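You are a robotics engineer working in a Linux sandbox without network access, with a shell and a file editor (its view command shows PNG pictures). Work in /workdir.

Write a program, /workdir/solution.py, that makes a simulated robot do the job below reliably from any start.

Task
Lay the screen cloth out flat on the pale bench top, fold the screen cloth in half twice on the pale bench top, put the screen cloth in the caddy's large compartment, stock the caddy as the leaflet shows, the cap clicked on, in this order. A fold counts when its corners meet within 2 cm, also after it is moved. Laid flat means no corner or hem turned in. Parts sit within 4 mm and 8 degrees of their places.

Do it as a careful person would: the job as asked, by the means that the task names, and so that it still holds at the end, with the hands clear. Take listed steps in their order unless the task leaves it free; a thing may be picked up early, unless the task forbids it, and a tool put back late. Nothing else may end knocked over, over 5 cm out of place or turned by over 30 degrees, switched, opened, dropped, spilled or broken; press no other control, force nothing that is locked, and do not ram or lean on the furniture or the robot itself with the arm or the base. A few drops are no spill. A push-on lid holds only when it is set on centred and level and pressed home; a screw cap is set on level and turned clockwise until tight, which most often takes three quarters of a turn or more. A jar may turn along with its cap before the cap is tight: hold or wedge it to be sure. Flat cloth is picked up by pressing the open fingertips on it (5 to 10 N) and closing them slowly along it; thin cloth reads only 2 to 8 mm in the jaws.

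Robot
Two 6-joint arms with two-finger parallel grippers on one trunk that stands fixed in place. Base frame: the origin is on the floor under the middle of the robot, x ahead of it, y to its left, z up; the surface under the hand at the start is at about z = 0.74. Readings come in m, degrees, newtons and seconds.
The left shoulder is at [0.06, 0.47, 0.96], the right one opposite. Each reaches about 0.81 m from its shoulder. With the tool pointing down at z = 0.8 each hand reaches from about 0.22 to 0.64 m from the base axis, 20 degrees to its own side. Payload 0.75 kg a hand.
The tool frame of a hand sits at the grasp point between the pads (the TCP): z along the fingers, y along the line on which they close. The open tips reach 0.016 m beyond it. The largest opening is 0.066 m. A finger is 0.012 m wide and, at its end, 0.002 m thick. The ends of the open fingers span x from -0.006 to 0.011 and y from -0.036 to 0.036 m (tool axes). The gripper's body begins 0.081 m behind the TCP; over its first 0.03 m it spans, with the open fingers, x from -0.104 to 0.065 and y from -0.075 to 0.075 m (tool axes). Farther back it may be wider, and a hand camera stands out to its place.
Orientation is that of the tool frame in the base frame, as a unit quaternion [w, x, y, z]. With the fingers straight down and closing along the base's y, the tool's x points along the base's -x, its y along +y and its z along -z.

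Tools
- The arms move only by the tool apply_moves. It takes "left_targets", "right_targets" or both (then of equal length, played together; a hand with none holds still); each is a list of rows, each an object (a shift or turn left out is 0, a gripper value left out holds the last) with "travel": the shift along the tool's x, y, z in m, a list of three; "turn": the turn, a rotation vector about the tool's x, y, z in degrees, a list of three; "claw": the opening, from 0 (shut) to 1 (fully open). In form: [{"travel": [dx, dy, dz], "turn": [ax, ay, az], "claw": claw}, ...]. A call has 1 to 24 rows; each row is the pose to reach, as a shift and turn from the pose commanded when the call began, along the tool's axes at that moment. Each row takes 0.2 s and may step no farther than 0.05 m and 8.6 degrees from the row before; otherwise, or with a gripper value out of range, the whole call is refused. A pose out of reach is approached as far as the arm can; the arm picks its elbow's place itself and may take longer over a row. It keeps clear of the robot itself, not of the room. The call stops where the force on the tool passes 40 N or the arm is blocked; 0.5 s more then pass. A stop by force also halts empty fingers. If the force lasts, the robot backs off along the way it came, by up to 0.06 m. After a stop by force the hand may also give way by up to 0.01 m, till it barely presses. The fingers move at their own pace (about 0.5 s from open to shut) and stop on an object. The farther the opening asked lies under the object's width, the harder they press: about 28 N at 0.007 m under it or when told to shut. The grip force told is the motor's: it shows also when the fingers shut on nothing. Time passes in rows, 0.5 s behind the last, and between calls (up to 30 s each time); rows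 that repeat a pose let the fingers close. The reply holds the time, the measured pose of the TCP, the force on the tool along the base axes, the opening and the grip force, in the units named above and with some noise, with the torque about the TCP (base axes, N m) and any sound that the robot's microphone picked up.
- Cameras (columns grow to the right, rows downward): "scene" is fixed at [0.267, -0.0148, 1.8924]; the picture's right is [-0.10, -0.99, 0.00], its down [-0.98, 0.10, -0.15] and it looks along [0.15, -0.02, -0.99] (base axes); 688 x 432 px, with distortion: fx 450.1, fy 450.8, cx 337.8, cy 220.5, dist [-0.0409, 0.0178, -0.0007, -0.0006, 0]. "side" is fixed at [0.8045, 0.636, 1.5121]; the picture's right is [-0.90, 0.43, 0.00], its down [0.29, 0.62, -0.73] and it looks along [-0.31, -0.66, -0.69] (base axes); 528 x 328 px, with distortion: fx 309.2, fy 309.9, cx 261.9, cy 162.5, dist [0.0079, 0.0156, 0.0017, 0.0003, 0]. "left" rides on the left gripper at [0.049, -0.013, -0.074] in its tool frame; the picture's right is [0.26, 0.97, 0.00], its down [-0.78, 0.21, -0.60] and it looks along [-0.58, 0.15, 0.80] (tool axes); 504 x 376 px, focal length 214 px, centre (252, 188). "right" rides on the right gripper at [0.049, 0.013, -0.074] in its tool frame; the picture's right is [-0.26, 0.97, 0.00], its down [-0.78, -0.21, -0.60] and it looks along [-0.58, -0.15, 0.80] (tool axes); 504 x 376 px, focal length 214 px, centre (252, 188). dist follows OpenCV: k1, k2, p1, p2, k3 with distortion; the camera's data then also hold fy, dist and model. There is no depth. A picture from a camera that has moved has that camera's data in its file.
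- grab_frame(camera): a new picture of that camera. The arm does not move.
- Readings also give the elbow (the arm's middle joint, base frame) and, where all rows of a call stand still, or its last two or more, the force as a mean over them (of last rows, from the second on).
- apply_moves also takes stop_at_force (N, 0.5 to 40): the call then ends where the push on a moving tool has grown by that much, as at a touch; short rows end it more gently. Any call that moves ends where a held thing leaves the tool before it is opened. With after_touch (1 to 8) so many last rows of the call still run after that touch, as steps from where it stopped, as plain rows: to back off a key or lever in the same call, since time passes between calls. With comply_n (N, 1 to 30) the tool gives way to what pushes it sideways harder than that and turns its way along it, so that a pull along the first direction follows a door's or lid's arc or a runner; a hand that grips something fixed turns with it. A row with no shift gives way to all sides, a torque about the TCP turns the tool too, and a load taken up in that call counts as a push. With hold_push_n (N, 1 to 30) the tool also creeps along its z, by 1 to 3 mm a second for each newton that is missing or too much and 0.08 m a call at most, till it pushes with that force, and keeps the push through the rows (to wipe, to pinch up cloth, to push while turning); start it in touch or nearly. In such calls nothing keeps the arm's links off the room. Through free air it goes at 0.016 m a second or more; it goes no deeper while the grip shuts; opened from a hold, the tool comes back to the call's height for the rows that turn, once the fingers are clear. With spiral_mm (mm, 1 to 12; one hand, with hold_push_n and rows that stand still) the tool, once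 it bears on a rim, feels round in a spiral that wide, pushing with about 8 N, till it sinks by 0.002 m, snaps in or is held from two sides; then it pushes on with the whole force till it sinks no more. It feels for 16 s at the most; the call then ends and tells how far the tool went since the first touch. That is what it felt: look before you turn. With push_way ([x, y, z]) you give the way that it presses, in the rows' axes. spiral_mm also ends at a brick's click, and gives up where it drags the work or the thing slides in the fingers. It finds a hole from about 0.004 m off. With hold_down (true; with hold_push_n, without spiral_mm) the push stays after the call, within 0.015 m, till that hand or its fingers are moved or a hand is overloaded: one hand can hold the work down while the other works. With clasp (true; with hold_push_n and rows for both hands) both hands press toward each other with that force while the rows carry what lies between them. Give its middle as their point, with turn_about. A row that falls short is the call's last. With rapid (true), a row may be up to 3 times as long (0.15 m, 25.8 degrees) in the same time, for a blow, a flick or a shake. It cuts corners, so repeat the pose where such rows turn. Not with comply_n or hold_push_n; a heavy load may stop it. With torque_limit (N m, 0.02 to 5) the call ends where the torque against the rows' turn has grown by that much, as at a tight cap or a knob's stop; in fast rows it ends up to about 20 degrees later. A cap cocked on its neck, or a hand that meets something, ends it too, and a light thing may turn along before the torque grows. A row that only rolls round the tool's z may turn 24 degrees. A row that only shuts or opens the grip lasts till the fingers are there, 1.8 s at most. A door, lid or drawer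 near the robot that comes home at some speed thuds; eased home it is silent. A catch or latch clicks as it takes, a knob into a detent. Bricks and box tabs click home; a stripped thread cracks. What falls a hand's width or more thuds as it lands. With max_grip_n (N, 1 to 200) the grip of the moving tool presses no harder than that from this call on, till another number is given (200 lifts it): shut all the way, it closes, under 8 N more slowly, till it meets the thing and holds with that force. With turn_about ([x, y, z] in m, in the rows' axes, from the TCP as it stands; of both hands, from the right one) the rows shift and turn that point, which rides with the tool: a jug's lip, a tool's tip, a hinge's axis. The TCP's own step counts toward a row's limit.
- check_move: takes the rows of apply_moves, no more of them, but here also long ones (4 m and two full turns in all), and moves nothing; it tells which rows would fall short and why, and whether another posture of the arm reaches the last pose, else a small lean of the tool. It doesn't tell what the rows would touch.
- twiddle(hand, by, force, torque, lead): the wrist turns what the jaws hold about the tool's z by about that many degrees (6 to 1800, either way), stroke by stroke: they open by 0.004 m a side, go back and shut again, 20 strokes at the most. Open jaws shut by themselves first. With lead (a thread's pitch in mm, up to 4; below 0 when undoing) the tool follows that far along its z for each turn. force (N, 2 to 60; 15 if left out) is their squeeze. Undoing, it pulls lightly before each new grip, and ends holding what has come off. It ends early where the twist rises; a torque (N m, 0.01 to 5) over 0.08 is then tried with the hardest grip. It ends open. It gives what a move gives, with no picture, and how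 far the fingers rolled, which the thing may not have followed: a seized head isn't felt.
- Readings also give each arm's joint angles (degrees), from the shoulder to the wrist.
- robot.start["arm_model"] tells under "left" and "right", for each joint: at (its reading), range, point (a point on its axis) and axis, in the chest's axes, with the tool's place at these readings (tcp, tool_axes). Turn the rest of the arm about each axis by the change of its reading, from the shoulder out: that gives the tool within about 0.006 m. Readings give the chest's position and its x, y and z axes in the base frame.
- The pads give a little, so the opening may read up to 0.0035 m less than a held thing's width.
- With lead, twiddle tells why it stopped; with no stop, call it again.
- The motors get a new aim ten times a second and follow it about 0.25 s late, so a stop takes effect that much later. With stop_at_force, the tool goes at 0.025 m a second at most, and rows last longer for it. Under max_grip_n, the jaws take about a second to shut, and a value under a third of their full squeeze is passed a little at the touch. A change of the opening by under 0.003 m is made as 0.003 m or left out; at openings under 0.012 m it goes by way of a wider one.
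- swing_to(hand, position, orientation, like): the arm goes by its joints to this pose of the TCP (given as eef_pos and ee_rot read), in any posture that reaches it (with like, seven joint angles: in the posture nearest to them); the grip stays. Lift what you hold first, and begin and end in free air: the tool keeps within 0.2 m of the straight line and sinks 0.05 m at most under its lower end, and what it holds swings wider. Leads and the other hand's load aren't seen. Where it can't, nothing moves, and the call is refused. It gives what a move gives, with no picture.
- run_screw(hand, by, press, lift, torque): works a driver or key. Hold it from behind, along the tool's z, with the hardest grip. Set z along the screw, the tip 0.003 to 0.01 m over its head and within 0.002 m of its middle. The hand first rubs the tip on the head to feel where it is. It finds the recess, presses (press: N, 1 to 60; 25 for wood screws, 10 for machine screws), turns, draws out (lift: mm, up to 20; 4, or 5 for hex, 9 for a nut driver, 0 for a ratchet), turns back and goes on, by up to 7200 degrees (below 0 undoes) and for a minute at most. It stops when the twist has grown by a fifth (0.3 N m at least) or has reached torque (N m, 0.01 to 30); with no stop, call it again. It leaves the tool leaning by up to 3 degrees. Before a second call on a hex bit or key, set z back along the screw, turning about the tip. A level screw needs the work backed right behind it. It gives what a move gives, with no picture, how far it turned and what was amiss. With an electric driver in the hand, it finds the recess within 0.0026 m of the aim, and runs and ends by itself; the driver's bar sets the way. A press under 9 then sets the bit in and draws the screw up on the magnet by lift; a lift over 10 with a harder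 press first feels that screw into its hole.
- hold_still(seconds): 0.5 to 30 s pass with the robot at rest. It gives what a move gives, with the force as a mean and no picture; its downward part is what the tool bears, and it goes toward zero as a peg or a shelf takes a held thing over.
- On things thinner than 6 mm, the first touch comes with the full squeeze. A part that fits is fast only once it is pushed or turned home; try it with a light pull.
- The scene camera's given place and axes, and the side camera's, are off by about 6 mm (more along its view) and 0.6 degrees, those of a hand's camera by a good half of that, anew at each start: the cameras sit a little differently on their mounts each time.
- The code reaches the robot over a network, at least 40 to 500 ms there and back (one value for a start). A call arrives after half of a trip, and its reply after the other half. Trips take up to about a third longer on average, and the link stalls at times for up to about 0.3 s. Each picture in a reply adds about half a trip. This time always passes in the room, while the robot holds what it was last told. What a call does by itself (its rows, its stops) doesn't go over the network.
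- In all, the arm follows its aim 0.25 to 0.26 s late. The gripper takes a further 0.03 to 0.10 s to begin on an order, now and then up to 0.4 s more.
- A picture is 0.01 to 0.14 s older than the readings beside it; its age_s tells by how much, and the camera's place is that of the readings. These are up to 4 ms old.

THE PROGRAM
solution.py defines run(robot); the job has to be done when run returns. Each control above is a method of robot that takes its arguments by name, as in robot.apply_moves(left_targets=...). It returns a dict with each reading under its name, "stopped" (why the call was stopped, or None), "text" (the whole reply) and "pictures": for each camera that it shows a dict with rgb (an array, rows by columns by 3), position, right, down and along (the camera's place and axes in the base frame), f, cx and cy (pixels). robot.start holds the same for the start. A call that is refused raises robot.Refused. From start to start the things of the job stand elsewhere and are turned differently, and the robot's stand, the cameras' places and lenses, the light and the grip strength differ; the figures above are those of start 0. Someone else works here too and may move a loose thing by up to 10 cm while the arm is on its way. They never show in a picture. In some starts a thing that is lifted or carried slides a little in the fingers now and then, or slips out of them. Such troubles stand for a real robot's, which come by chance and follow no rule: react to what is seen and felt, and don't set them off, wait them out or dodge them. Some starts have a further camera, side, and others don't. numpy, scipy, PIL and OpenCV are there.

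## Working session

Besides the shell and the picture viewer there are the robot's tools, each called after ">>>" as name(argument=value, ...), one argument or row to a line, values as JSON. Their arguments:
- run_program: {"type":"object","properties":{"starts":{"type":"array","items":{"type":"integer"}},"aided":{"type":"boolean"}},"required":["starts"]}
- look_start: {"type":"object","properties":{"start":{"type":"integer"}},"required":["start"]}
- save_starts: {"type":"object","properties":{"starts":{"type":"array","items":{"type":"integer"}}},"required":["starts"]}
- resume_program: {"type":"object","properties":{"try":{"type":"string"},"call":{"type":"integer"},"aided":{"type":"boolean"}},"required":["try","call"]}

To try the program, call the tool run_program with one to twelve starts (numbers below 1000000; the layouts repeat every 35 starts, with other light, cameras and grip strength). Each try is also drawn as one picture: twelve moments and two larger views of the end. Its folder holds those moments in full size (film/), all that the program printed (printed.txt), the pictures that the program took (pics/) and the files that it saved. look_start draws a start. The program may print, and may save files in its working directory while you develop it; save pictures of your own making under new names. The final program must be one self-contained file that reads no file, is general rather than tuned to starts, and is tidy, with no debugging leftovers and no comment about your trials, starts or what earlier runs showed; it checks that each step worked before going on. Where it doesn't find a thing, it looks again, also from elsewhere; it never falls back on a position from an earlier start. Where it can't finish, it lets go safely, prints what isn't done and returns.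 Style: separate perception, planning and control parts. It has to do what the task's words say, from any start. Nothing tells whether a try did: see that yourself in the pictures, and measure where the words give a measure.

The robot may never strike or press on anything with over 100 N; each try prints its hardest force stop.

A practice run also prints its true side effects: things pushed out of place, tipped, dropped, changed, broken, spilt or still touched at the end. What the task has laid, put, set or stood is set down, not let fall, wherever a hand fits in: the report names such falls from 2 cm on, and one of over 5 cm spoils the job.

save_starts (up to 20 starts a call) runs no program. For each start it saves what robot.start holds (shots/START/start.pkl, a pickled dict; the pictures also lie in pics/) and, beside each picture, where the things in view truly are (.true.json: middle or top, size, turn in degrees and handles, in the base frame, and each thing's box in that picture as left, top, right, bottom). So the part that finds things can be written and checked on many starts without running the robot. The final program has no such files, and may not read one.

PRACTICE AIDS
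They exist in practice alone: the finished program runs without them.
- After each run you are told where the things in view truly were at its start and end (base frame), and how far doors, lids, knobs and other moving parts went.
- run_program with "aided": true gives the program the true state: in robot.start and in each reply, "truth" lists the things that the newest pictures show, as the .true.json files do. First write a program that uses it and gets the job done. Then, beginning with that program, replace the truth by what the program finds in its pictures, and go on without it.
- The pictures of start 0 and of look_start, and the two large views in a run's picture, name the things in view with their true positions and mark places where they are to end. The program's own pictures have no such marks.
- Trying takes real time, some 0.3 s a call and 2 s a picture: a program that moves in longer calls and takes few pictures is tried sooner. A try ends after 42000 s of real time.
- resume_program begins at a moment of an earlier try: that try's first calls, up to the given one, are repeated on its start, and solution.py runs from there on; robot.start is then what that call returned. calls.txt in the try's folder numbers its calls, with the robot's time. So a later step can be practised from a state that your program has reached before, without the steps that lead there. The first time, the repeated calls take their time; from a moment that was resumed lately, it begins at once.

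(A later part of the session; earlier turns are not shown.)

```bash
cd /workdir; ls -d */ | head; grep -h "F2 plan" $(ls -d */108_start*/ 2>/dev/null | sed 's/$/log.txt/') 2>/dev/null | cut -c1-150 | head -20
```

```text
dev/
pics/
runs/
shots/
src/
src_ctx16/
src_ctx17/
src_ctx18/
src_ctx20/
src_ctx21/
[332 t751] F2 plan [383.8, -2.6] -33 [30, -7] [[307.2, -92.0], [420.8, -110.0]] -99
[699 t1679] F2 plan [380.9, -1.8] -34 [30, -7] [[307.2, -79.5], [420.8, -97.5]] -99
[883 t2154] F2 plan [382.8, -3.1] -34 [30, -7] [[307.2, -79.5], [420.8, -97.5]] -99
[491 t1102] F2 plan [381.1, -2.9] -34 [30, -7] [[344.7, -50.5], [458.3, -68.5]] -99
[714 t1619] F2 plan [390.1, -7.8] -35 [30, -7] [[344.7, -50.5], [458.3, -68.5]] -99
[371 t883] F2 plan [390.3, -28.9] -34 [30, -7] [[346.5, -86.2], [456.5, -119.8]] -107
[996 t2467] F2 plan [397.1, -45.3] -26 [30, -7] [[346.5, -86.2], [456.5, -119.8]] -107
[752 t1946] F2 plan [380.2, -10.4] -34 [30, -7] [[359.2, -75.5], [472.8, -93.5]] -99
[229 t490] F2 plan [378.2, -1.6] -34 [30, -7] [[344.7, -77.5], [458.3, -95.5]] -99
[443 t999] F2 plan [377.8, -0.1] -34 [30, -7] [[344.7, -77.5], [458.3, -95.5]] -99
[766 t1732] F2 plan [378.8, -2.0] -34 [30, -7] [[344.7, -77.5], [458.3, -95.5]] -99
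[1004 t2281] F2 plan [379.0, -1.3] -35 [30, -7] [[344.7, -77.5], [458.3, -95.5]] -99
[331 t711] F2 plan [370.3, -0.5] -34 [30, -7] [[313.2, -75.5], [426.8, -93.5]] -99
[867 t1912] F2 plan [371.8, 1.9] -34 [30, -7] [[313.2, -75.5], [426.8, -93.5]] -99
[599 t1416] F2 plan [407.9, -43.0] -26 [30, -7] [[373.5, -71.7], [483.5, -105.3]] -107
[335 t805] F2 plan [402.1, -29.8] -34 [30, -7] [[340.7, -104.5], [454.3, -122.5]] -99
[765 t1876] F2 plan [401.2, -28.7] -34 [30, -7] [[340.7, -104.5], [454.3, -122.5]] -99
```

```bash
cd /workdir/dev; cat > d10.py <<'E'
from dry import *
rig=make(); b=bench_at(); S.look_at_cloth=lambda *a:None
b.cloth=rect([0.43,-0.035],146,0.147,0.294); b.fold_faces=S.direction(146)
print(b.cloth.side_facing(b.fold_faces))
print([ (f.place,f.tilt) for f,g in S.spine_grips(rig.errors,b,*b.cloth.side_facing(b.fold_faces))])
for m in ([0.44,-0.05],[0.45,-0.06]):
    b.cloth=rect(m,146,0.147,0.294); print(m,S.plan_second_fold(rig.errors,b) is not None)
b=bench_at(0,0.05); b.cloth=rect([0.43,-0.035],146,0.147,0.294); b.fold_faces=S.direction(146);print(S.plan_second_fold(rig.errors,b) is not None)
E
python3 d10.py
```

```text
(array([0.3691, 0.0061]), array([ 0.829 , -0.5592]))
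[]
[0.44, -0.05] True
[0.45, -0.06] True
True
```

```bash
cd /workdir/dev; sed -i 's/b=bench_at();/b=bench_at(0,0.05);/' d9.py; timeout 550 python3 d9.py 2>&1 | tail -40 | cut -c1-200; grep -c "OUT OF" /tmp/dry/log.txt
```

```text
[78 t173] DID k [567.0, 47.0] left -60 22.0 1 False
[84 t192] swept {'left': (0.0032, [461.1, 107.1], [0.0, 0.0, 0.0], [0, 0, 0]), 'right': (0.0032, [309.9, -117.1], [0.0, 0.0, 0.0], [0, 0, 0])}
[85 t193] DID fp
[89 t202] swept {'left': (0.0032, [461.1, 107.1], [0.0, 0.0, 0.0], [0, 0, 0]), 'right': (0.0032, [309.9, -117.1], [0.0, 0.0, 0.0], [0, 0, 0])}
[90 t203] DID fp
[93 t212] site [407.5, -80.0] -99 cost 0.7
[93 t212] tipped right 45
[93 t212] tipped left 10
[93 t212] F2 plan [382.3, -1.0] -32 [30, -7] [[350.7, -71.0], [464.3, -89.0]] -99
[97 t223] pinched {'left': ([382.3, -1.0], -32, 30, 0.0032, [0.0, 0.0, 1.0], 0, 0)}
[98 t224] hold [0.0032]
[104 t236] ridge corners [[280, 30, 741], [574, 30, 741], [574, -264, 741], [280, -264, 741]] gaps [294, 416, 294, 294, 416, 294] open 1 top 0.75 
[106 t241] hold [0.0032, 0.0032]
[113 t262] site [407.5, -80.0] -99 cost 0.7
[113 t262] tipped right 45
[113 t262] tipped left 10
[113 t262] F2 plan [382.3, -1.0] -32 [30, -7] [[350.7, -71.0], [464.3, -89.0]] -99
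[117 t272] pinched {'left': ([382.3, -1.0], -32, 30, 0.0032, [0.0, 0.0, 1.0], 0, 0)}
[119 t277] MISHAP the fingers have not caught the cloth
[120 t278] site [407.5, -80.0] -99 cost 0.7
[120 t278] tipped right 45
[120 t278] tipped left 10
[120 t278] F2 plan [382.3, -1.0] -32 [30, -7] [[350.7, -71.0], [464.3, -89.0]] -99
[124 t287] pinched {'left': ([382.3, -1.0], -32, 30, 0.0032, [-0.0, -0.0, 1.0], 0, 1)}
[126 t292] MISHAP the fingers have not caught the cloth
[127 t293] site [407.5, -80.0] -99 cost 0.7
[127 t293] tipped right 45
[127 t293] tipped left 10
[127 t293] F2 plan [382.3, -1.0] -32 [30, -7] [[350.7, -71.0], [464.3, -89.0]] -99
[131 t301] pinched {'left': ([382.3, -1.0], -32, 30, 0.0032, [0.0, -0.0, 1.0], 0, 2)}
[133 t306] MISHAP the fingers have not caught the cloth
[134 t307] site [407.5, -80.0] -99 cost 0.7
[134 t307] tipped right 45
[134 t307] tipped left 10
[134 t307] F2 plan [382.3, -1.0] -32 [30, -7] [[350.7, -71.0], [464.3, -89.0]] -99
[138 t316] pinched {'left': ([382.3, -1.0], -32, 30, 0.0032, [0.0, 0.0, 1.0], 0, 3)}
[139 t317] hold [0.0032]
[145 t329] ridge corners [[280, 30, 741], [574, 30, 741], [574, -264, 741], [280, -264, 741]] gaps [294, 416, 294, 294, 416, 294] open 1 top 0.75 
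[147 t334] hold [0.0032, 0.0032]

0
```

>>> run_program(
  starts=[75,109,131,140,141,142,143,146,147,148,149,150],
  aided=true,
)

```text
start 75: the program ran to its end; ended at 2779 s after 1235 calls; force stops 0; side effects: none; picture: runs/109_start75/film.png
truly, at the start (base frame, m): screen cloth middle [0.548, 0.201, 0.765], its own corners [[0.627, 0.236, 0.766], [0.569, 0.25, 0.741], [0.439, 0.206, 0.77], [0.61, 0.148, 0.741]], 19% lying open; pale bench top top [0.645, -0.09, 0.74], turned 90.0 degrees; caddy's large compartment top [0.464, -0.385, 0.744], turned -90.0 degrees; screen cleaner middle [0.428, 0.349, 0.799], turned -130.0 degrees; dusting brush middle [0.33, 0.235, 0.8], turned -90.0 degrees; swab tube middle [0.339, 0.404, 0.785], turned 146.0 degrees; air bulb middle [0.422, 0.092, 0.801], turned -162.0 degrees; pump cap middle [0.442, 0.227, 0.755], turned 68.0 degrees; supplies tray middle [0.33, 0.23, 0.749], turned -90.0 degrees
truly, at the end (base frame, m): screen cloth middle [0.452, -0.12, 0.745], its own corners [[0.51, -0.038, 0.749], [0.502, -0.054, 0.76], [0.511, -0.049, 0.742], [0.508, -0.042, 0.745]], 26% lying open; pale bench top top [0.645, -0.09, 0.74], turned 90.0 degrees; caddy's large compartment top [0.464, -0.385, 0.744], turned -90.0 degrees; screen cleaner middle [0.428, 0.349, 0.799], turned -130.0 degrees; dusting brush middle [0.33, 0.235, 0.8], turned -90.0 degrees; swab tube middle [0.339, 0.404, 0.785], turned 146.0 degrees; air bulb middle [0.526, 0.427, 0.801], turned -117.0 degrees; pump cap middle [0.447, 0.468, 0.755], turned 98.0 degrees; supplies tray middle [0.33, 0.23, 0.749], turned -90.0 degrees

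start 109: the program ran to its end; ended at 2749 s after 1173 calls; force stops 0; side effects: none; picture: runs/109_start109/film.png
truly, at the start (base frame, m): screen cloth middle [0.479, 0.085, 0.761], its own corners [[0.567, 0.136, 0.755], [0.532, 0.135, 0.743], [0.39, 0.124, 0.741], [0.523, -0.035, 0.743]], 24% lying open; pale bench top top [0.595, -0.14, 0.74], turned 90.0 degrees; caddy's large compartment top [0.414, -0.435, 0.744], turned -90.0 degrees; screen cleaner middle [0.366, 0.272, 0.799], turned 130.0 degrees; dusting brush middle [0.273, 0.193, 0.8], turned -88.0 degrees; swab tube middle [0.413, 0.188, 0.785], turned 77.0 degrees; air bulb middle [0.346, -0.037, 0.801], turned 64.0 degrees; pump cap middle [0.367, 0.13, 0.755], turned 56.0 degrees; supplies tray middle [0.273, 0.188, 0.749], turned -88.0 degrees
truly, at the end (base frame, m): screen cloth middle [0.414, -0.426, 0.748], its own corners [[0.482, -0.352, 0.75], [0.474, -0.364, 0.765], [0.484, -0.356, 0.745], [0.479, -0.352, 0.746]], 27% lying open; pale bench top top [0.595, -0.14, 0.74], turned 90.0 degrees; caddy's large compartment top [0.414, -0.435, 0.744], turned -90.0 degrees; screen cleaner middle [0.554, -0.36, 0.803], turned 55.0 degrees; dusting brush middle [0.553, -0.407, 0.8], turned -106.0 degrees; swab tube middle [0.552, -0.45, 0.789], turned 78.0 degrees; air bulb middle [0.314, 0.377, 0.801], turned 110.0 degrees; pump cap middle [0.554, -0.36, 0.852], turned -1.0 degrees; supplies tray middle [0.273, 0.188, 0.749], turned -88.0 degrees

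start 131: the program ran to its end; ended at 1373 s after 623 calls; force stops 0; side effects: screen cloth is still touched; picture: runs/109_start131/film.png
truly, at the start (base frame, m): screen cloth middle [0.519, 0.275, 0.761], its own corners [[0.626, 0.253, 0.75], [0.586, 0.287, 0.741], [0.459, 0.374, 0.742], [0.515, 0.193, 0.741]], 23% lying open; pale bench top top [0.645, -0.04, 0.74], turned 90.0 degrees; caddy's large compartment top [0.464, -0.335, 0.744], turned -90.0 degrees; screen cleaner middle [0.27, 0.394, 0.799], turned -34.0 degrees; dusting brush middle [0.33, 0.285, 0.8], turned -90.0 degrees; swab tube middle [0.273, 0.091, 0.785], turned 179.0 degrees; air bulb middle [0.436, 0.095, 0.801], turned -47.0 degrees; pump cap middle [0.271, 0.293, 0.755], turned -131.0 degrees; supplies tray middle [0.33, 0.28, 0.749], turned -90.0 degrees; cleaning caddy middle [0.5, -0.335, 0.758], turned -90.0 degrees
truly, at the end (base frame, m): screen cloth middle [0.397, -0.014, 0.747], its own corners [[0.316, 0.105, 0.779], [0.301, -0.166, 0.743], [0.464, 0.022, 0.751], [0.528, 0.112, 0.749]], 59% lying open; pale bench top top [0.645, -0.04, 0.74], turned 90.0 degrees; caddy's large compartment top [0.464, -0.335, 0.744], turned -90.0 degrees; screen cleaner middle [0.27, 0.394, 0.799], turned -34.0 degrees; dusting brush middle [0.33, 0.285, 0.8], turned -90.0 degrees; swab tube middle [0.348, 0.477, 0.785], turned -121.0 degrees; air bulb middle [0.447, 0.515, 0.801], turned -2.0 degrees; pump cap middle [0.271, 0.293, 0.755], turned -131.0 degrees; supplies tray middle [0.33, 0.28, 0.749], turned -90.0 degrees; cleaning caddy middle [0.5, -0.335, 0.758], turned -90.0 degrees; grey barrel plug middle [0.53, -0.508, 0.745], turned 90.0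 degrees

start 140: the program ran to its end; ended at 2093 s after 986 calls; force stops 0; side effects: none; picture: runs/109_start140/film.png
truly, at the start (base frame, m): screen cloth middle [0.488, 0.124, 0.759], its own corners [[0.597, 0.11, 0.745], [0.553, 0.145, 0.741], [0.482, 0.215, 0.745], [0.432, -0.009, 0.767]], 31% lying open; pale bench top top [0.645, -0.14, 0.74], turned 90.0 degrees; caddy's large compartment top [0.464, -0.435, 0.744], turned -90.0 degrees; screen cleaner middle [0.41, 0.306, 0.799], turned 159.0 degrees; dusting brush middle [0.33, 0.185, 0.8], turned -90.0 degrees; swab tube middle [0.348, 0.106, 0.789], turned -46.0 degrees; air bulb middle [0.304, -0.095, 0.801], turned -39.0 degrees; pump cap middle [0.425, 0.205, 0.755], turned 130.0 degrees; supplies tray middle [0.33, 0.18, 0.749], turned -90.0 degrees
truly, at the end (base frame, m): screen cloth middle [0.47, -0.426, 0.748], its own corners [[0.538, -0.353, 0.751], [0.533, -0.357, 0.757], [0.539, -0.358, 0.746], [0.535, -0.355, 0.749]], 26% lying open; pale bench top top [0.645, -0.14, 0.74], turned 90.0 degrees; caddy's large compartment top [0.464, -0.435, 0.744], turned -90.0 degrees; screen cleaner middle [0.603, -0.359, 0.803], turned 81.0 degrees; dusting brush middle [0.596, -0.414, 0.788], turned -134.0 degrees; swab tube middle [0.603, -0.449, 0.789], turned -33.0 degrees; air bulb middle [0.603, -0.506, 0.805], turned -60.0 degrees; pump cap middle [0.603, -0.359, 0.852], turned 114.0 degrees; supplies tray middle [0.33, 0.18, 0.749], turned -90.0 degrees

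start 141: the program ran to its end; ended at 2474 s after 1181 calls; force stops 0; side effects: none; picture: runs/109_start141/film.png
truly, at the start (base frame, m): screen cloth middle [0.544, 0.173, 0.762], its own corners [[0.637, 0.151, 0.763], [0.614, 0.193, 0.741], [0.478, 0.248, 0.741], [0.562, 0.098, 0.741]], 24% lying open; pale bench top top [0.695, -0.09, 0.74], turned 90.0 degrees; caddy's large compartment top [0.514, -0.385, 0.744], turned -90.0 degrees; screen cleaner middle [0.485, 0.303, 0.799], turned 158.0 degrees; dusting brush middle [0.38, 0.235, 0.8], turned -90.0 degrees; swab tube middle [0.535, -0.053, 0.785], turned -95.0 degrees; air bulb middle [0.323, 0.094, 0.801], turned -54.0 degrees; pump cap middle [0.321, 0.168, 0.755], turned -66.0 degrees; supplies tray middle [0.38, 0.23, 0.749], turned -90.0 degrees
truly, at the end (base frame, m): screen cloth middle [0.514, -0.374, 0.748], its own corners [[0.584, -0.304, 0.745], [0.577, -0.304, 0.758], [0.575, -0.304, 0.756], [0.577, -0.304, 0.755]], 26% lying open; pale bench top top [0.695, -0.09, 0.74], turned 90.0 degrees; caddy's large compartment top [0.514, -0.385, 0.744], turned -90.0 degrees; screen cleaner middle [0.653, -0.309, 0.803], turned 82.0 degrees; dusting brush middle [0.653, -0.356, 0.8], turned -83.0 degrees; swab tube middle [0.653, -0.4, 0.789], turned -143.0 degrees; air bulb middle [0.653, -0.456, 0.805], turned -57.0 degrees; pump cap middle [0.653, -0.309, 0.852], turned -73.0 degrees; supplies tray middle [0.38, 0.23, 0.749], turned -90.0 degrees

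start 142: the program ran to its end; ended at 2738 s after 1161 calls; force stops 0; side effects: none; picture: runs/109_start142/film.png
truly, at the start (base frame, m): screen cloth middle [0.485, 0.108, 0.76], its own corners [[0.601, 0.103, 0.746], [0.547, 0.123, 0.741], [0.451, 0.196, 0.741], [0.451, 0.051, 0.777]], 27% lying open; pale bench top top [0.645, -0.14, 0.74], turned 90.0 degrees; caddy's large compartment top [0.464, -0.435, 0.744], turned -90.0 degrees; screen cleaner middle [0.498, 0.252, 0.799], turned -54.0 degrees; dusting brush middle [0.326, 0.201, 0.8], turned -95.0 degrees; swab tube middle [0.336, 0.294, 0.789], turned -50.0 degrees; air bulb middle [0.331, 0.047, 0.801], turned -26.0 degrees; pump cap middle [0.311, 0.137, 0.759], turned -80.0 degrees; supplies tray middle [0.325, 0.196, 0.749], turned -95.0 degrees
truly, at the end (base frame, m): screen cloth middle [0.46, -0.431, 0.748], its own corners [[0.52, -0.353, 0.746], [0.522, -0.356, 0.753], [0.523, -0.36, 0.759], [0.519, -0.356, 0.745]], 27% lying open; pale bench top top [0.645, -0.14, 0.74], turned 90.0 degrees; caddy's large compartment top [0.464, -0.435, 0.744], turned -90.0 degrees; screen cleaner middle [0.603, -0.359, 0.803], turned -131.0 degrees; dusting brush middle [0.326, 0.201, 0.8], turned -95.0 degrees; swab tube middle [0.336, 0.294, 0.789], turned -50.0 degrees; air bulb middle [0.421, 0.415, 0.801], turned 31.0 degrees; pump cap middle [0.566, -0.241, 0.755], turned 165.0 degrees; supplies tray middle [0.325, 0.196, 0.749], turned -95.0 degrees

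start 143: the program ran to its end; ended at 2232 s after 1083 calls; force stops 0; side effects: none; picture: runs/109_start143/film.png
truly, at the start (base frame, m): screen cloth middle [0.51, 0.218, 0.76], its own corners [[0.61, 0.237, 0.745], [0.56, 0.239, 0.741], [0.438, 0.306, 0.741], [0.532, 0.154, 0.764]], 25% lying open; pale bench top top [0.645, -0.09, 0.74], turned 90.0 degrees; caddy's large compartment top [0.464, -0.385, 0.744], turned -90.0 degrees; screen cleaner middle [0.33, 0.328, 0.803], turned -90.0 degrees; dusting brush middle [0.33, 0.235, 0.8], turned -90.0 degrees; swab tube middle [0.456, 0.14, 0.785], turned -113.0 degrees; air bulb middle [0.297, 0.411, 0.801], turned -24.0 degrees; pump cap middle [0.492, 0.33, 0.755], turned 81.0 degrees; supplies tray middle [0.33, 0.23, 0.749], turned -90.0 degrees
truly, at the end (base frame, m): screen cloth middle [0.463, -0.384, 0.749], its own corners [[0.525, -0.308, 0.747], [0.526, -0.31, 0.746], [0.53, -0.314, 0.758], [0.525, -0.311, 0.758]], 26% lying open; pale bench top top [0.645, -0.09, 0.74], turned 90.0 degrees; caddy's large compartment top [0.464, -0.385, 0.744], turned -90.0 degrees; screen cleaner middle [0.604, -0.309, 0.803], turned -180.0 degrees; dusting brush middle [0.603, -0.356, 0.8], turned -120.0 degrees; swab tube middle [0.604, -0.4, 0.789], turned 169.0 degrees; air bulb middle [0.602, -0.457, 0.805], turned -35.0 degrees; pump cap middle [0.604, -0.309, 0.852], turned 27.0 degrees; supplies tray middle [0.33, 0.23, 0.749], turned -90.0 degrees

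start 146: the program ran to its end; ended at 2728 s after 1140 calls; force stops 0; side effects: none; picture: runs/109_start146/film.png
truly, at the start (base frame, m): screen cloth middle [0.532, 0.207, 0.76], its own corners [[0.629, 0.241, 0.752], [0.568, 0.267, 0.741], [0.42, 0.227, 0.743], [0.575, 0.079, 0.751]], 31% lying open; pale bench top top [0.645, -0.04, 0.74], turned 90.0 degrees; caddy's large compartment top [0.464, -0.335, 0.744], turned -90.0 degrees; screen cleaner middle [0.271, 0.382, 0.799], turned 157.0 degrees; dusting brush middle [0.33, 0.285, 0.8], turned -90.0 degrees; swab tube middle [0.45, 0.365, 0.785], turned 156.0 degrees; air bulb middle [0.325, 0.134, 0.801], turned -21.0 degrees; supplies tray middle [0.33, 0.28, 0.749], turned -90.0 degrees
truly, at the end (base frame, m): screen cloth middle [0.462, -0.331, 0.748], its own corners [[0.53, -0.26, 0.745], [0.516, -0.267, 0.752], [0.525, -0.256, 0.756], [0.529, -0.256, 0.748]], 26% lying open; pale bench top top [0.645, -0.04, 0.74], turned 90.0 degrees; caddy's large compartment top [0.464, -0.335, 0.744], turned -90.0 degrees; screen cleaner middle [0.604, -0.259, 0.803], turned 25.0 degrees; dusting brush middle [0.603, -0.307, 0.8], turned -136.0 degrees; swab tube middle [0.602, -0.349, 0.789], turned 126.0 degrees; air bulb middle [0.321, 0.514, 0.801], turned 64.0 degrees; pump cap middle [0.604, -0.259, 0.852], turned -149.0 degrees; supplies tray middle [0.33, 0.28, 0.749], turned -90.0 degrees

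start 147: the program ran to its end; ended at 2397 s after 1123 calls; force stops 0; side effects: none; picture: runs/109_start147/film.png
truly, at the start (base frame, m): screen cloth middle [0.461, 0.15, 0.759], its own corners [[0.574, 0.163, 0.753], [0.499, 0.197, 0.741], [0.378, 0.23, 0.741], [0.488, 0.053, 0.748]], 26% lying open; pale bench top top [0.595, -0.09, 0.74], turned 90.0 degrees; caddy's large compartment top [0.414, -0.385, 0.744], turned -90.0 degrees; screen cleaner middle [0.367, 0.367, 0.799], turned -87.0 degrees; dusting brush middle [0.28, 0.235, 0.8], turned -90.0 degrees; swab tube middle [0.355, 0.059, 0.785], turned -14.0 degrees; air bulb middle [0.34, 0.272, 0.801], turned -26.0 degrees; pump cap middle [0.32, -0.019, 0.755], turned 44.0 degrees; supplies tray middle [0.28, 0.23, 0.749], turned -90.0 degrees
truly, at the end (base frame, m): screen cloth middle [0.403, -0.069, 0.742], its own corners [[0.56, -0.205, 0.746], [0.536, 0.083, 0.741], [0.276, 0.07, 0.741], [0.289, -0.207, 0.741]], 96% lying open; pale bench top top [0.595, -0.09, 0.74], turned 90.0 degrees; caddy's large compartment top [0.414, -0.385, 0.744], turned -90.0 degrees; screen cleaner middle [0.367, 0.367, 0.799], turned -87.0 degrees; dusting brush middle [0.28, 0.235, 0.8], turned -90.0 degrees; swab tube middle [0.415, 0.468, 0.785], turned 54.0 degrees; air bulb middle [0.534, 0.47, 0.801], turned -12.0 degrees; pump cap middle [0.496, 0.389, 0.755], turned 150.0 degrees; cleaning caddy middle [0.45, -0.385, 0.758], turned -90.0 degrees; caddy leaflet middle [0.779, -0.111, 0.873], turned -105.0 degrees; supplies tray middle [0.28, 0.23, 0.749], turned -90.0 degrees; grey barrel plug middle [0.48, -0.558, 0.745], turned 90.0 degrees

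start 148: the program ran to its end; ended at 2327 s after 929 calls; force stops 0; side effects: none; picture: runs/109_start148/film.png
truly, at the start (base frame, m): screen cloth middle [0.482, 0.129, 0.761], its own corners [[0.588, 0.13, 0.752], [0.52, 0.164, 0.741], [0.427, 0.138, 0.741], [0.501, 0.018, 0.776]], 23% lying open; pale bench top top [0.595, -0.19, 0.74], turned 90.0 degrees; caddy's large compartment top [0.414, -0.485, 0.744], turned -90.0 degrees; screen cleaner middle [0.449, 0.195, 0.799], turned -136.0 degrees; dusting brush middle [0.28, 0.135, 0.8], turned -90.0 degrees; swab tube middle [0.308, 0.28, 0.785], turned 4.0 degrees; air bulb middle [0.377, 0.016, 0.801], turned 172.0 degrees; pump cap middle [0.275, 0.024, 0.759], turned -177.0 degrees; supplies tray middle [0.28, 0.13, 0.749], turned -90.0 degrees
truly, at the end (base frame, m): screen cloth middle [0.454, -0.203, 0.751], its own corners [[0.541, -0.378, 0.741], [0.456, -0.201, 0.741], [0.337, -0.084, 0.745], [0.512, -0.133, 0.757]], 36% lying open; pale bench top top [0.595, -0.19, 0.74], turned 90.0 degrees; caddy's large compartment top [0.414, -0.485, 0.744], turned -90.0 degrees; screen cleaner middle [0.46, 0.36, 0.799], turned -92.0 degrees; dusting brush middle [0.28, 0.135, 0.8], turned -90.0 degrees; swab tube middle [0.308, 0.28, 0.785], turned 4.0 degrees; air bulb middle [0.397, 0.263, 0.801], turned -162.0 degrees; pump cap middle [0.359, 0.361, 0.755], turned -134.0 degrees; supplies tray middle [0.28, 0.13, 0.749], turned -90.0 degrees

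start 149: the program ran to its end; ended at 2393 s after 1037 calls; force stops 0; side effects: none; picture: runs/109_start149/film.png
truly, at the start (base frame, m): screen cloth middle [0.482, 0.122, 0.765], its own corners [[0.576, 0.095, 0.748], [0.532, 0.139, 0.741], [0.448, 0.236, 0.741], [0.488, 0.082, 0.766]], 21% lying open; pale bench top top [0.645, -0.14, 0.74], turned 90.0 degrees; caddy's large compartment top [0.464, -0.435, 0.744], turned -90.0 degrees; screen cleaner middle [0.533, 0.258, 0.799], turned -3.0 degrees; dusting brush middle [0.317, 0.164, 0.8], turned -85.0 degrees; swab tube middle [0.294, 0.215, 0.789], turned 2.0 degrees; air bulb middle [0.461, 0.013, 0.801], turned -131.0 degrees; pump cap middle [0.401, 0.096, 0.755], turned -105.0 degrees; supplies tray middle [0.317, 0.159, 0.749], turned -85.0 degrees
truly, at the end (base frame, m): screen cloth middle [0.432, -0.111, 0.743], its own corners [[0.336, -0.295, 0.745], [0.262, -0.025, 0.751], [0.519, 0.074, 0.747], [0.599, -0.2, 0.751]], 95% lying open; pale bench top top [0.645, -0.14, 0.74], turned 90.0 degrees; caddy's large compartment top [0.464, -0.435, 0.744], turned -90.0 degrees; screen cleaner middle [0.533, 0.258, 0.799], turned -3.0 degrees; dusting brush middle [0.317, 0.164, 0.8], turned -85.0 degrees; swab tube middle [0.294, 0.215, 0.789], turned 2.0 degrees; air bulb middle [0.443, 0.334, 0.801], turned -101.0 degrees; pump cap middle [0.408, 0.414, 0.755], turned -93.0 degrees; caddy leaflet middle [0.8, -0.146, 0.873], turned -94.0 degrees; cleaning caddy middle [0.5, -0.435, 0.758], turned -90.0 degrees; supplies tray middle [0.317, 0.159, 0.749], turned -85.0 degrees

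start 150: the program ran to its end; ended at 2651 s after 1098 calls; force stops 0; side effects: none; picture: runs/109_start150/film.png
truly, at the start (base frame, m): screen cloth middle [0.474, 0.214, 0.756], its own corners [[0.576, 0.226, 0.75], [0.52, 0.238, 0.741], [0.42, 0.309, 0.741], [0.487, 0.138, 0.745]], 24% lying open; pale bench top top [0.645, -0.14, 0.74], turned 90.0 degrees; caddy's large compartment top [0.464, -0.435, 0.744], turned -90.0 degrees; screen cleaner middle [0.282, 0.184, 0.799], turned -47.0 degrees; dusting brush middle [0.343, 0.186, 0.8], turned -90.0 degrees; swab tube middle [0.377, 0.003, 0.785], turned 53.0 degrees; air bulb middle [0.323, 0.283, 0.805], turned 165.0 degrees; pump cap middle [0.426, 0.105, 0.755], turned -147.0 degrees; supplies tray middle [0.343, 0.181, 0.749], turned -90.0 degrees
truly, at the end (base frame, m): screen cloth middle [0.436, -0.142, 0.743], its own corners [[0.34, -0.321, 0.747], [0.601, -0.238, 0.751], [0.532, 0.037, 0.748], [0.263, -0.048, 0.748]], 95% lying open; pale bench top top [0.645, -0.14, 0.74], turned 90.0 degrees; caddy's large compartment top [0.464, -0.435, 0.744], turned -90.0 degrees; screen cleaner middle [0.282, 0.184, 0.799], turned -47.0 degrees; dusting brush middle [0.343, 0.186, 0.8], turned -90.0 degrees; swab tube middle [0.344, 0.416, 0.785], turned 127.0 degrees; air bulb middle [0.323, 0.283, 0.805], turned 165.0 degrees; pump cap middle [0.426, 0.417, 0.755], turned -28.0 degrees; caddy leaflet middle [0.788, -0.11, 0.873], turned -82.0 degrees; cleaning caddy middle [0.5, -0.435, 0.758], turned -90.0 degrees; supplies tray middle [0.343, 0.181, 0.749], turned -90.0 degrees
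```

```bash
cd /workdir/dev; python3 sum6.py 109 v 2>&1 | cut -c1-420; tail -30 ../runs/109_start131/log.txt | cut -c1-220; grep -c "blocked\|passed its limit" ../runs/109_*/log.txt
```

```text
75 | #0:18 1:39 Sa50 St92/5 Da73 p74 p92/5 p90 p89 p92/5 #10:p90 Dt74 p89 p89 p89 p91/7 p92/8 p91/7 Da75 p92/5 #20:p90/7 p95/5 p92/5 p91/5 p93/5 Dt73 p84 p85 p87 p87 #30:p91/3 p89 Da73 p87 p94/4 p95/6 p96/5 p99/6F 99/6F FLAT@1316 50 F1+7 #40:26 F2+12 26 r12(11) 26 E-13>13 1:34 X34 X33 Sa41 Sa51 St82 X78 #50:X78 X80 Da70 p85 p89 p91/5 p92/4 p90/5 p92/4 Dt76 #60:p94/10 p96/12 p97/11 p97/10 Flip78 Da75 p91/6 p92/10 p96/
109 | #0:25 St66 St75 Da71 p89 p89 p94/9 p93/10 p92/10 p91/7 #10:sl94/6 Dt75 p79 p81 p86 p87 p90 p88 Da74 p96/11 #20:p96/12 p99/13 Flip80 Dt75 p96/8 p98/8 k98/3 Da77 p94/4 p96/5 #30:p97/5F 98/4F FLAT@1476 49 F1+13 25 F2+26 26 26 E-23>23 1:34 Sa45 St82 Da75 #40:p92/9 p95/10 p97/8F k96/4 Da72 p93/5 p93/5 p96/4F p96/5F p98/4F #50:98/4F FLAT@2228 49 F1+16 25 F2+23 26 r10(21) 26 E+24>24 26 C+24
131 | #0:X21 1:50 St83 Da74 p77 p84 p91/9 p98/7F p99/6F 99/6F FLAT@500 #10:50 F1+6 25 F2+13 26 r12(12) 26 E-14>14 1:33 Sa45 St96/21 Dt78 p92/21 p96/18 #20:p98/17 p99/19 k98/20 k99/7F k99/5F 99/5F FLAT@1068 49 F1+9 27 F2-48 1:46 Sa67 #30:Dt54 X57 X57 <run_path>.Mishap: the fingers have not caught the cloth <run_path>.Mishap: the left arm cannot get to its pose <run_path>.Mishap: the left arm cannot get to its pose
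140 | #0:29 1:32 Sa54 St82 Da72 p93/12 p96/13 p96/13 k95/13 k95/12 #10:Dt73 p93/13 p96/14 p95/14 p97/14 k96/14 k96/14 Flip79 Da77 p94/12 #20:p94/11 p96/12 p98/12 k97/12 k97/12 k97/4F 97/4F FLAT@1310 49 F1+10 25 F2+16 25 r17(18) #30:k25 r1(12) 25 E+16>13 25 C+13 ALL STOCKED@2086 25
141 | #0:21 1:32 X34 1:35 X35 1:52 Sa43 X43 St58 X60 #10:X62 X63 Sa51 X53 X54 X54 X55 1:34 Sa54 St76 #20:Dt60 p85 p94/11 p95/11 p97/10 Flip82 Dt74 p89 p95/6F p97/7F #30:p99/8F k98/7F 98/8F FLAT@1498 50 F1+14 X48 fp50 X50 25 F2+13 25 r13(13) k25 r17(18) #40:k25 r17(20) XE(corner stands off the others) 25 24 r18(20) k25 r14(17) k25 r11(15) 25 E+12>24>22>18 25 C+15 ALL STOCKED@2466 25
142 | #0:26 1:29 Sa37 St86 Da73 p91/6 p94/7 p93/4 p95/4 p97/5F #10:p99/4F 99/4F FLAT@673 49 F1+5 25 F2+15 25 r5(9) 25 E+12>12 25 C+11 AGAIN@853 25 1:31 Sa67 #20:St82 Da70 p88 p94/4 p96/4F p96/9 k96/7F k93/6 k94/7 X89 #30:X88 Da70 p80 p86 p86 p88 p89 p89 Dt74 p92/15 #40:p95/20 p97/19 p99/18 Flip78 Da77 p95/9 p96/9 p100/13 k99/6F k99/5F #50:99/5F FLAT@2172 50 F1+8 26 F2+16 26 r15(15) k26 r14(14) 26 E+17>15 25 C+15
143 | #0:23 1:36 Sa44 St41 Sa45 St89 Da73 p87 p90 p93/8 #10:p92/7 p94/7 p92/7 Dt78 p91/9 p97/9 p98/8 p98/8F k98/5F 98/5F FLAT@830 #20:50 F1+9 X48 fp50 25 F2+11 25 r10(9) 25 E-9>9 1:48 Sa43 1:36 St35 #30:Sa74 Sa86 Dt77 p96/5 p95/6 p96/7F p96/6F k96/6F 96/6F FLAT@1528 49 F1+5 #40:X46 fp50 X48 fp50 25 F2+15 25 r12(12) 25 E+12>12 25 C+13 ALL STOCKED@2226 25
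146 | #0:30 1:30 1:42 Sa42 X44 St81 Da69 p68 p78 p88 #10:p96/18 k96/7F 96/7F FLAT@732 49 F1+16 X48 fp50 X49 25 F2+19 25 r13(20) 25 E+20>20 #20:25 C+20 AGAIN@995 25 X25 1:44 X43 X44 1:42 Sa61 St91/12 X25 #30:X26 1:40 Sa46 St88 Da74 X73 Da57 p71 p83 p87 #40:p87 p87 p91/5 sl92/12 Dt79 p89 p96/6F p97/6F p96/6F 97/6F FLAT@2097 #50:49 F1+9 25 F2+14 25 r10(11) 25 E+14>14 25 C+18
147 | #0:24 1:44 Sa35 St82 Da76 p80 p82 p81 p82 p84 #10:Dt72 p89 p95/6F p97/5F p99/5F k99/5F k99/10 Flip79 Da73 p95/6 #20:p94/8 p96/7F p97/7F k98/7F k98/7F 98/8F FLAT@1114 50 F1-21 Sa37 St49 Sa44 #30:St68 Da67 p74 p88 p88 p90/12 p90 p89 Da61 p81 #40:p84 p88 p87 p89 Dt78 p95/9 p94/9 p96/9 p97/10 p97/8F #50:p98/6F 98/6F FLAT@1927 50 F1+5 34 F2-138 St56 X56 Sa71 St87 Da69 p90 #60:p91/8 p94/9 p93/10 p95/10
148 | #0:28 1:35 Sa88 Dt74 p89 p92/11 p100/9 100/8F FLAT@523 50 F1+10 26 F2+18 #10:26 r13(13) 26 E-14>14 1:40 Sa44 St49 Sa46 St75 Da73 p85 p82 #20:p88 p86 p84 p87 Dt71 p90 p100/14 k99/14 Flip80 Da76 #30:p90/8 p92/9 p93/10 p98/9 k98/6F k98/6F k98/8F k98/8F k98/5F 98/5F FLAT@1869 #40:50 F1+24 X48 fp50 X50 28 F2-48 X28 1:29 1:26 1:30 1:26 #50:X27 1:34
149 | #0:26 1:40 Sa50 St88 Da76 X76 Da51 St86 Da70 p74 #10:p72 p75 p74 p73 p77 Dt73 p89 p92/11 p96/11 p97/13 #20:p97/12 p98/12 k97/13 Flip78 Da76 p92/13 p93/14 p95/13 p92/14 p95/14 #30:p96/14 k95/21 k96/18 Dt74 p92/11 p94/11 p97/11 p99/10 k98/10 k98/5F #40:98/5F FLAT@1672 50 F1+10 30 F2-125 1:44 Sa46 St45 X45 X46 St83 Da76 #50:p95/14 p97/15 k95/16 k95/16 k95/17 k95/17 k95/4 k95/4
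150 | #0:X23 1:39 Sa69 St86 Da70 p95/12 p97/11 p97/12 k97/11 Dt77 #10:p96/6 p98/11 Flip74 Da75 p91/7 p93/7 p98/7F k98/5F 98/5F FLAT@979 48 F1+11 #20:25 F2+13 25 r9(12) 25 E+11>11 25 C+14 AGAIN@1151 25 1:37 Sa57 X19 1:42 Sa70 #30:Dt70 p94/9 p94/11 p95/9 p97/8F 97/8F FLAT@1597 49 F1+6 X47 fp50 X48 #40:fp50 28 F2-120 X28 X28 X28 X28 X27 1:23 1:37 Sa51 #50:Sa50 Sa65 X66 Sa82 Dt73 p90/11 p91/12 p93/11 p93/14 p94/12 #60:k9
  File "solution.py", line 2383, in swing
    raise Mishap(f"the {side} arm cannot get to its pose")
<run_path>.Mishap: the left arm cannot get to its pose

During handling of the above exception, another exception occurred:

Traceback (most recent call last):
  File "solution.py", line 3641, in run
    put_cloth_away(rig,bench,[])
    ~~~~~~~~~~~~~~^^^^^^^^^^^^^^
  File "solution.py", line 3462, in put_cloth_away
    while do_step(rig, bench, len(done)):
          ~~~~~~~^^^^^^^^^^^^^^^^^^^^^^^
  File "solution.py", line 3450, in do_step
    recover(rig, bench)
    ~~~~~~~^^^^^^^^^^^^
  File "solution.py", line 3273, in recover
    put_down_anyhow(rig, bench)
    ~~~~~~~~~~~~~~~^^^^^^^^^^^^
  File "solution.py", line 2694, in put_down_anyhow
    rig.resume(side)
    ~~~~~~~~~~^^^^^^
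  File "solution.py", line 2459, in resume
    self.swing(side, self.arms[side].pose.shifted(UP * 0.01))
    ~~~~~~~~~~^^^^^^^^^^^^^^^^^^^^^^^^^^^^^^^^^^^^^^^^^^^^^^^
  File "solution.py", line 2383, in swing
    raise Mishap(f"the {side} arm cannot get to its pose")
<run_path>.Mishap: the left arm cannot get to its pose

[617 t1373] real 2116.8674960136414
../runs/109_start109/log.txt:0
../runs/109_start131/log.txt:0
../runs/109_start140/log.txt:0
../runs/109_start141/log.txt:0
../runs/109_start142/log.txt:0
../runs/109_start143/log.txt:0
../runs/109_start146/log.txt:0
../runs/109_start147/log.txt:0
../runs/109_start148/log.txt:0
../runs/109_start149/log.txt:0
../runs/109_start150/log.txt:0
../runs/109_start75/log.txt:0
```

```bash
cd /workdir/dev; grep -n "" ../runs/109_start131/log.txt | tail -75 | head -48 | cut -c1-260; tail -22 ../runs/109_start131/calls.txt | cut -c1-260; cat ../src/50_control.py
```

```text
354:           ~~~~~~~~~~~~^^
357:Refused: it found no way there; nothing moved
358:
359:[617 t1373] Traceback (most recent call last):
360:  File "solution.py", line 3341, in lay_flat
361:    progress.note_lay(spread_once(rig, bench, progress), bench.cloth)
362:                      ~~~~~~~~~~~^^^^^^^^^^^^^^^^^^^^^^
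363:  File "solution.py", line 3631, in spread_once
364:    return _spread(rig,*a)
365:  File "solution.py", line 3319, in spread_once
366:    held = stretch_and_lay(rig, bench, grips)
367:  File "solution.py", line 3156, in stretch_and_lay
368:    key, twists, ways = hang_up(rig, bench, grips)
369:                        ~~~~~~~^^^^^^^^^^^^^^^^^^^
370:  File "solution.py", line 3141, in hang_up
371:    pinch(rig, grips)
372:    ~~~~~^^^^^^^^^^^^
373:  File "solution.py", line 2598, in pinch
374:    check_hold(rig, grips)
375:    ~~~~~~~~~~^^^^^^^^^^^^
376:  File "solution.py", line 2550, in check_hold
377:    raise Mishap("the fingers have not caught the cloth")
378:<run_path>.Mishap: the fingers have not caught the cloth
379:
380:During handling of the above exception, another exception occurred:
381:
382:Traceback (most recent call last):
383:  File "solution.py", line 3444, in do_step
384:    step(rig, bench)
385:    ~~~~^^^^^^^^^^^^
386:  File "solution.py", line 3345, in lay_flat
387:    recover(rig, bench)
388:    ~~~~~~~^^^^^^^^^^^^
389:  File "solution.py", line 3273, in recover
390:    put_down_anyhow(rig, bench)
391:    ~~~~~~~~~~~~~~~^^^^^^^^^^^^
392:  File "solution.py", line 2694, in put_down_anyhow
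393:    rig.resume(side)
394:    ~~~~~~~~~~^^^^^^
395:  File "solution.py", line 2459, in resume
396:    self.swing(side, self.arms[side].pose.shifted(UP * 0.01))
397:    ~~~~~~~~~~^^^^^^^^^^^^^^^^^^^^^^^^^^^^^^^^^^^^^^^^^^^^^^^
398:  File "solution.py", line 2383, in swing
399:    raise Mishap(f"the {side} arm cannot get to its pose")
400:<run_path>.Mishap: the left arm cannot get to its pose
596 1327.6 s apply_moves
597 1327.7 s grab_frame
598 1327.8 s grab_frame
599 1334.1 s apply_moves
600 1335.9 s apply_moves
601 1337.3 s apply_moves
602 1338.7 s apply_moves
603 1342.1 s apply_moves
604 1346.0 s apply_moves
605 1347.4 s apply_moves
606 1348.6 s apply_moves
607 1350.4 s apply_moves
608 1352.2 s apply_moves
609 1355.6 s apply_moves
610 1355.7 s grab_frame
611 1355.9 s grab_frame
612 1362.7 s apply_moves
613 1364.5 s apply_moves
614 1366.4 s apply_moves
615 1367.8 s apply_moves
616 1371.0 s apply_moves
617 1372.8 s apply_moves


# ======================================================================================
# Control: soft arms that follow true poses
# ======================================================================================

ROW_TIME, ROWS_PER_CALL = 0.2, 24
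ROW_SHIFT, ROW_TURN = 0.048, 8.2


def quaternion(axes):
    x, y, z, w = Rotation.from_matrix(axes).as_quat()
    return [float(w), float(x), float(y), float(z)]


def eased(count):
    """Shares of a way after each of count rows, with a soft start and stop."""
    t = np.arange(1, count + 1) / count
    return t - 0.6 * np.sin(2 * np.pi * t) / (2 * np.pi)


def rows_needed(start, goal, speed):
    turn = np.degrees(length(turn_vector(start.axes.T @ goal.axes)))
    return int(np.ceil(1.6 * max(length(goal.place - start.place) / (speed * ROW_TIME), turn / 7.0, 0.6)))


def straight(start, goal, speed=0.15, count=None):
    """Poses that take the fingertips along a straight line."""
    turn = turn_vector(start.axes.T @ goal.axes)
    return [Pose.with_tip(start.tip + t * (goal.tip - start.tip), start.axes @ turn_matrix(t * turn))
            for t in eased(count or rows_needed(start, goal, speed))]


def around(side, start, goal, speed=0.2):
    """Poses that take the hand round its shoulder, never twisting the wrist past its stop."""
    def coordinates(pose):
        reach = pose.place - SHOULDER[side]
        axes = rot_z(-heading(reach)) @ pose.axes
        axis = np.cross(-UP, axes[:, 2])
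        lean = unit(axis) * np.arctan2(length(axis), -axes[2, 2])
        twist = heading((turn_matrix(-lean) @ axes @ FINGERS_DOWN)[:, 0])
        return np.r_[heading(reach), length(reach[:2]), reach[2], twist, lean]

    def pose_at(c):
        return Pose(SHOULDER[side] + at_height(c[1] * direction(c[0]), c[2]),
                    rot_z(c[0]) @ turn_matrix(c[4:]) @ rot_z(c[3]) @ FINGERS_DOWN)

    first, change = coordinates(start), coordinates(goal) - coordinates(start)
    fine = [pose_at(first + t * change) for t in np.linspace(0, 1, 9)]
    count = int(np.ceil(sum(rows_needed(a, b, speed) - 0.5 for a, b in zip(fine, fine[1:]))))
    return [pose_at(first + t * change) for t in eased(count)]


class Arm:
    """One arm: its errors, where it was told to be, and where the motors say it is."""

    def __init__(self, side):
        self.side, self.errors = side, ArmErrors(side)
        self.joints = self.command = self.aim = None
        self.way, self.trim = np.ones(6), np.zeros(6)
        self.width = self.opening = FULL_OPENING
        self.force, self.in_step, self.misses = np.zeros(3), False, 0

    def update(self, reply):
        w, x, y, z = reply[self.side + "_ee_rot"]
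        read = Pose(np.array(reply[self.side + "_eef_pos"]), Rotation.from_quat([x, y, z, w]).as_matrix())
        self.joints, self.width = inverse(self.side, read), reply[self.side + "_gripper_width"]
        self.force = np.array(reply.get(self.side + "_mean force", reply[self.side + "_contact_force"]))

    @property
    def pose(self):
        return self.errors.true_pose(self.joints)

    @property
    def goal(self):
        return self.errors.true_pose(self.aim)

    @property
    def held_up(self):
        """By how much something keeps the fingertips above their goal."""
        return self.pose.tip[2] - self.goal.tip[2]

    def lag(self):
        """By how much each joint stays off its command, from weight and from friction."""
        shoulder, elbow, wrist = gravity_levers(self.aim)
        sag = np.array([0, 3.0 * shoulder, 1.6 * elbow, 0, 1.2 * wrist, 0])
        friction = np.array([0.13, 0.17 + 1.7 * shoulder, 0.45, 0.08, 0.2, 0.18])
        return sag - friction * self.way + self.trim

    def command_for(self, pose):
        """Take aim at a true pose and give the pose to command for it."""
        aim = self.errors.motor_angles(pose)
        self.way = np.clip(self.way + (aim - self.aim) / 0.08, -1, 1)
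        self.aim = aim
        return forward(self.side, aim - self.lag())

    def lost_command(self):
        """After a stop, the commanded pose is the measured one."""
        self.aim, self.way, self.in_step = self.joints.copy(), np.zeros(6), False
        self.command = forward(self.side, self.aim)


class Rig:
    """The robot: moves in true poses, and pictures with true camera poses."""

    def __init__(self, robot):
        self.robot, self.arms = robot, {side: Arm(side) for side in SIDES}
        self.scene_pose, self.reply, self.heard = None, None, ""
        self.take(robot.start)
        for arm in self.arms.values():
            arm.lost_command()

    def take(self, reply):
        self.reply, self.heard = reply, self.heard + str(reply.get("heard") or "")
        for arm in self.arms.values():
            arm.update(reply)
        return reply

    @property
    def errors(self):
        return {side: arm.errors for side, arm in self.arms.items()}

    @property
    def goals(self):
        return {side: arm.goal for side, arm in self.arms.items()}

    def swing(self, side, pose):
        """Go to a pose through free air; this also makes the commanded pose known exactly."""
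        arm = self.arms[side]
        for short in (0.0, 0.01, 0.03):
            arm.trim, arm.in_step = np.zeros(6), True
            arm.command = arm.command_for(pose.shifted(short * unit(SHOULDER[side] - pose.place)))
            try:
                if self.take(self.robot.swing_to(hand=side, position=arm.command.place.tolist(),
                                                 orientation=quaternion(arm.command.axes)))["stopped"]:
                    arm.lost_command()
                return
            except self.robot.Refused:
                log('REFUSED swing', side, traceback.format_exc()[-300:])  #D
                arm.lost_command()
        raise Mishap(f"the {side} arm cannot get to its pose")

    def play(self, paths, openings=None, **options):
        """Follow a list of true poses with each hand named; openings gives widths, one or one a row."""
        openings = openings or {}
        count = max([len(path) for path in paths.values()] + [np.size(widths) for widths in openings.values()])
        padded = lambda items: list(items) + [items[-1]] * (count - len(items))
        sides = [side for side in SIDES if side in paths or side in openings]
        commands = {side: [self.arms[side].command_for(pose) for pose in padded(paths[side])] if side in paths
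                    else [self.arms[side].command] * count for side in sides}
        widths = {side: padded(np.atleast_1d(openings[side])) for side in openings}
        steps, last = [], {side: self.arms[side].command for side in sides}
        for i in range(count):
            pieces = max(self.pieces(last[side], commands[side][i]) for side in sides)
            for k in range(1, pieces + 1):
                steps.append({side: (self.between(last[side], commands[side][i], k / pieces),
                                     widths[side][i] if side in widths else None) for side in sides})
            last = {side: commands[side][i] for side in sides}
        size = int(np.ceil(len(steps) / np.ceil(len(steps) / ROWS_PER_CALL)))
        for first in range(0, len(steps), size):
            chunk = steps[first:first + size]
            rows = {side + "_targets": [self.row(self.arms[side], *step[side]) for step in chunk] for side in sides}
            reply = self.take(self.robot.apply_moves(**rows, **options))
            for side in sides:
                self.arms[side].command, width = chunk[-1][side]
                if width is not None:
                    self.arms[side].opening = width
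                if reply["stopped"]:
                    self.arms[side].lost_command()
            if reply["stopped"]:
                break
        return reply

    @staticmethod
    def pieces(start, goal):
        turn = np.degrees(length(turn_vector(start.axes.T @ goal.axes)))
        return int(max(length(goal.place - start.place) / ROW_SHIFT, turn / ROW_TURN)) + 1

    @staticmethod
    def between(start, goal, share):
        return Pose(start.place + share * (goal.place - start.place),
                    start.axes @ turn_matrix(share * turn_vector(start.axes.T @ goal.axes)))

    @staticmethod
    def row(arm, pose, width):
        row = {"travel": arm.command.local(pose.place).tolist(),
               "turn": np.degrees(turn_vector(arm.command.axes.T @ pose.axes)).tolist()}
        if width is not None:
            row["claw"] = float(np.clip(width / FULL_OPENING, 0, 1))
        return row

    def move(self, side, *poses, speed=0.15, opening=None, **options):
        """Go straight through the poses, one after the other."""
        stations = [self.arms[side].goal, *poses]
        path = [pose for a, b in zip(stations, stations[1:]) for pose in straight(a, b, speed)]
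        return self.play({side: path}, None if opening is None else {side: opening}, **options)

    def glide(self, goals, speed=0.15, openings=None, **options):
        """Take each hand named straight to its goal, all in the same time."""
        count = max(rows_needed(self.arms[side].goal, goal, speed) for side, goal in goals.items())
        return self.play({side: straight(self.arms[side].goal, goal, count=count) for side, goal in goals.items()},
                         openings, **options)

    def travel(self, goals, speed=0.25, openings=None):
        """Take each hand named round its shoulder to its goal, clear of the other arm."""
        paths = transit(self.goals, goals, speed)
        if paths is None:
            for side, path in ways_home(self.goals, speed):
                self.play({side: path})
            paths = transit(self.goals, goals, speed)
        if paths is None:
            raise Mishap("the arms are in each other's way")
        return self.play(paths, openings)

    def resume(self, side):
        """After a stop or a move that fell short, make the commanded pose known again."""
        self.swing(side, self.arms[side].pose.shifted(UP * 0.01))

    def withdraw(self, side):
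        """Draw the hand back along its fingers to a safe height."""
        arm = self.arms[side]
        if arm.pose.tip[2] < SAFE_Z - 0.018:
            self.move(side, backed_off(self.goals, side))
        if not arm.in_step or length(arm.pose.tip - arm.goal.tip) > 0.006:
            self.resume(side)
            if arm.pose.tip[2] < SAFE_Z - 0.018:
                self.move(side, backed_off(self.goals, side))

    def stow(self, *sides):
        for side in sides:
            self.withdraw(side)
        away = [side for side in sides if length(self.arms[side].goal.place - stowed(side).place) > 0.02]
        if away:
            self.travel({side: stowed(side) for side in away}, speed=0.3)

    def fetch(self, side, pose, opening):
        """Bring one empty hand to a pose in free air, with the other out of the way."""
        self.stow(*(other for other in SIDES if other != side))
        self.withdraw(side)
        self.travel({side: pose}, openings={side: opening})
        self.withdraw(side)

    def settle(self, side, tolerance=0.001, tries=3):
        """Trim the command until the hand is at its goal, unless it is so far off that something must be in its way."""
        arm = self.arms[side]
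        for _ in range(tries):
            if not tolerance < length(arm.pose.tip - arm.goal.tip) < 0.009:
                break
            error = arm.aim - arm.joints
            turned = (error * arm.way < 0) & (abs(error) > 0.1)
            arm.trim -= np.where(turned, 0.0, error * (abs(error) > 0.03))
            arm.way = np.where(turned, np.sign(error), arm.way)
            self.play({side: [arm.goal] * 2})

    def ease_down(self, side, pose):
        """Come down to a pose in free air by small steps, trimming the command after each."""
        arm = self.arms[side]
        for height in (0.007, 0.0035, 0.0):
            self.play({side: straight(arm.goal, pose.shifted(UP * height), speed=0.04) + [pose.shifted(UP * height)]})
            arm.trim -= np.clip(0.8 * (arm.aim - arm.joints), -0.4, 0.4)

    def grip(self, openings, rows=3, **options):
        """Take the fingers of each hand named to a width, evenly over some rows."""
        widths = {side: np.linspace(self.arms[side].width, width, rows + 1)[1:] for side, width in openings.items()}
        return self.play({}, widths, **options)

    def look(self, camera, frames=1):
        pictures = [self.robot.grab_frame(camera=camera)["pictures"][camera] for _ in range(frames)]
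        view = View({**pictures[-1], "rgb": np.mean([picture["rgb"] for picture in pictures], axis=0, dtype=np.float32)})
        if camera in SIDES:
            axes = view.pose.axes @ CAMERA_AXES[camera].T
            view.joints = inverse(camera, Pose(view.pose.place - axes @ CAMERA_PLACE[camera], axes))
            arm = self.arms[camera]
            view.pose, view.hidden = arm.errors.camera_pose(view.joints), finger_mask(view, arm.errors.camera_on_hand(), arm.width)
        elif self.scene_pose is not None:
            view.pose = self.scene_pose
        return view
```

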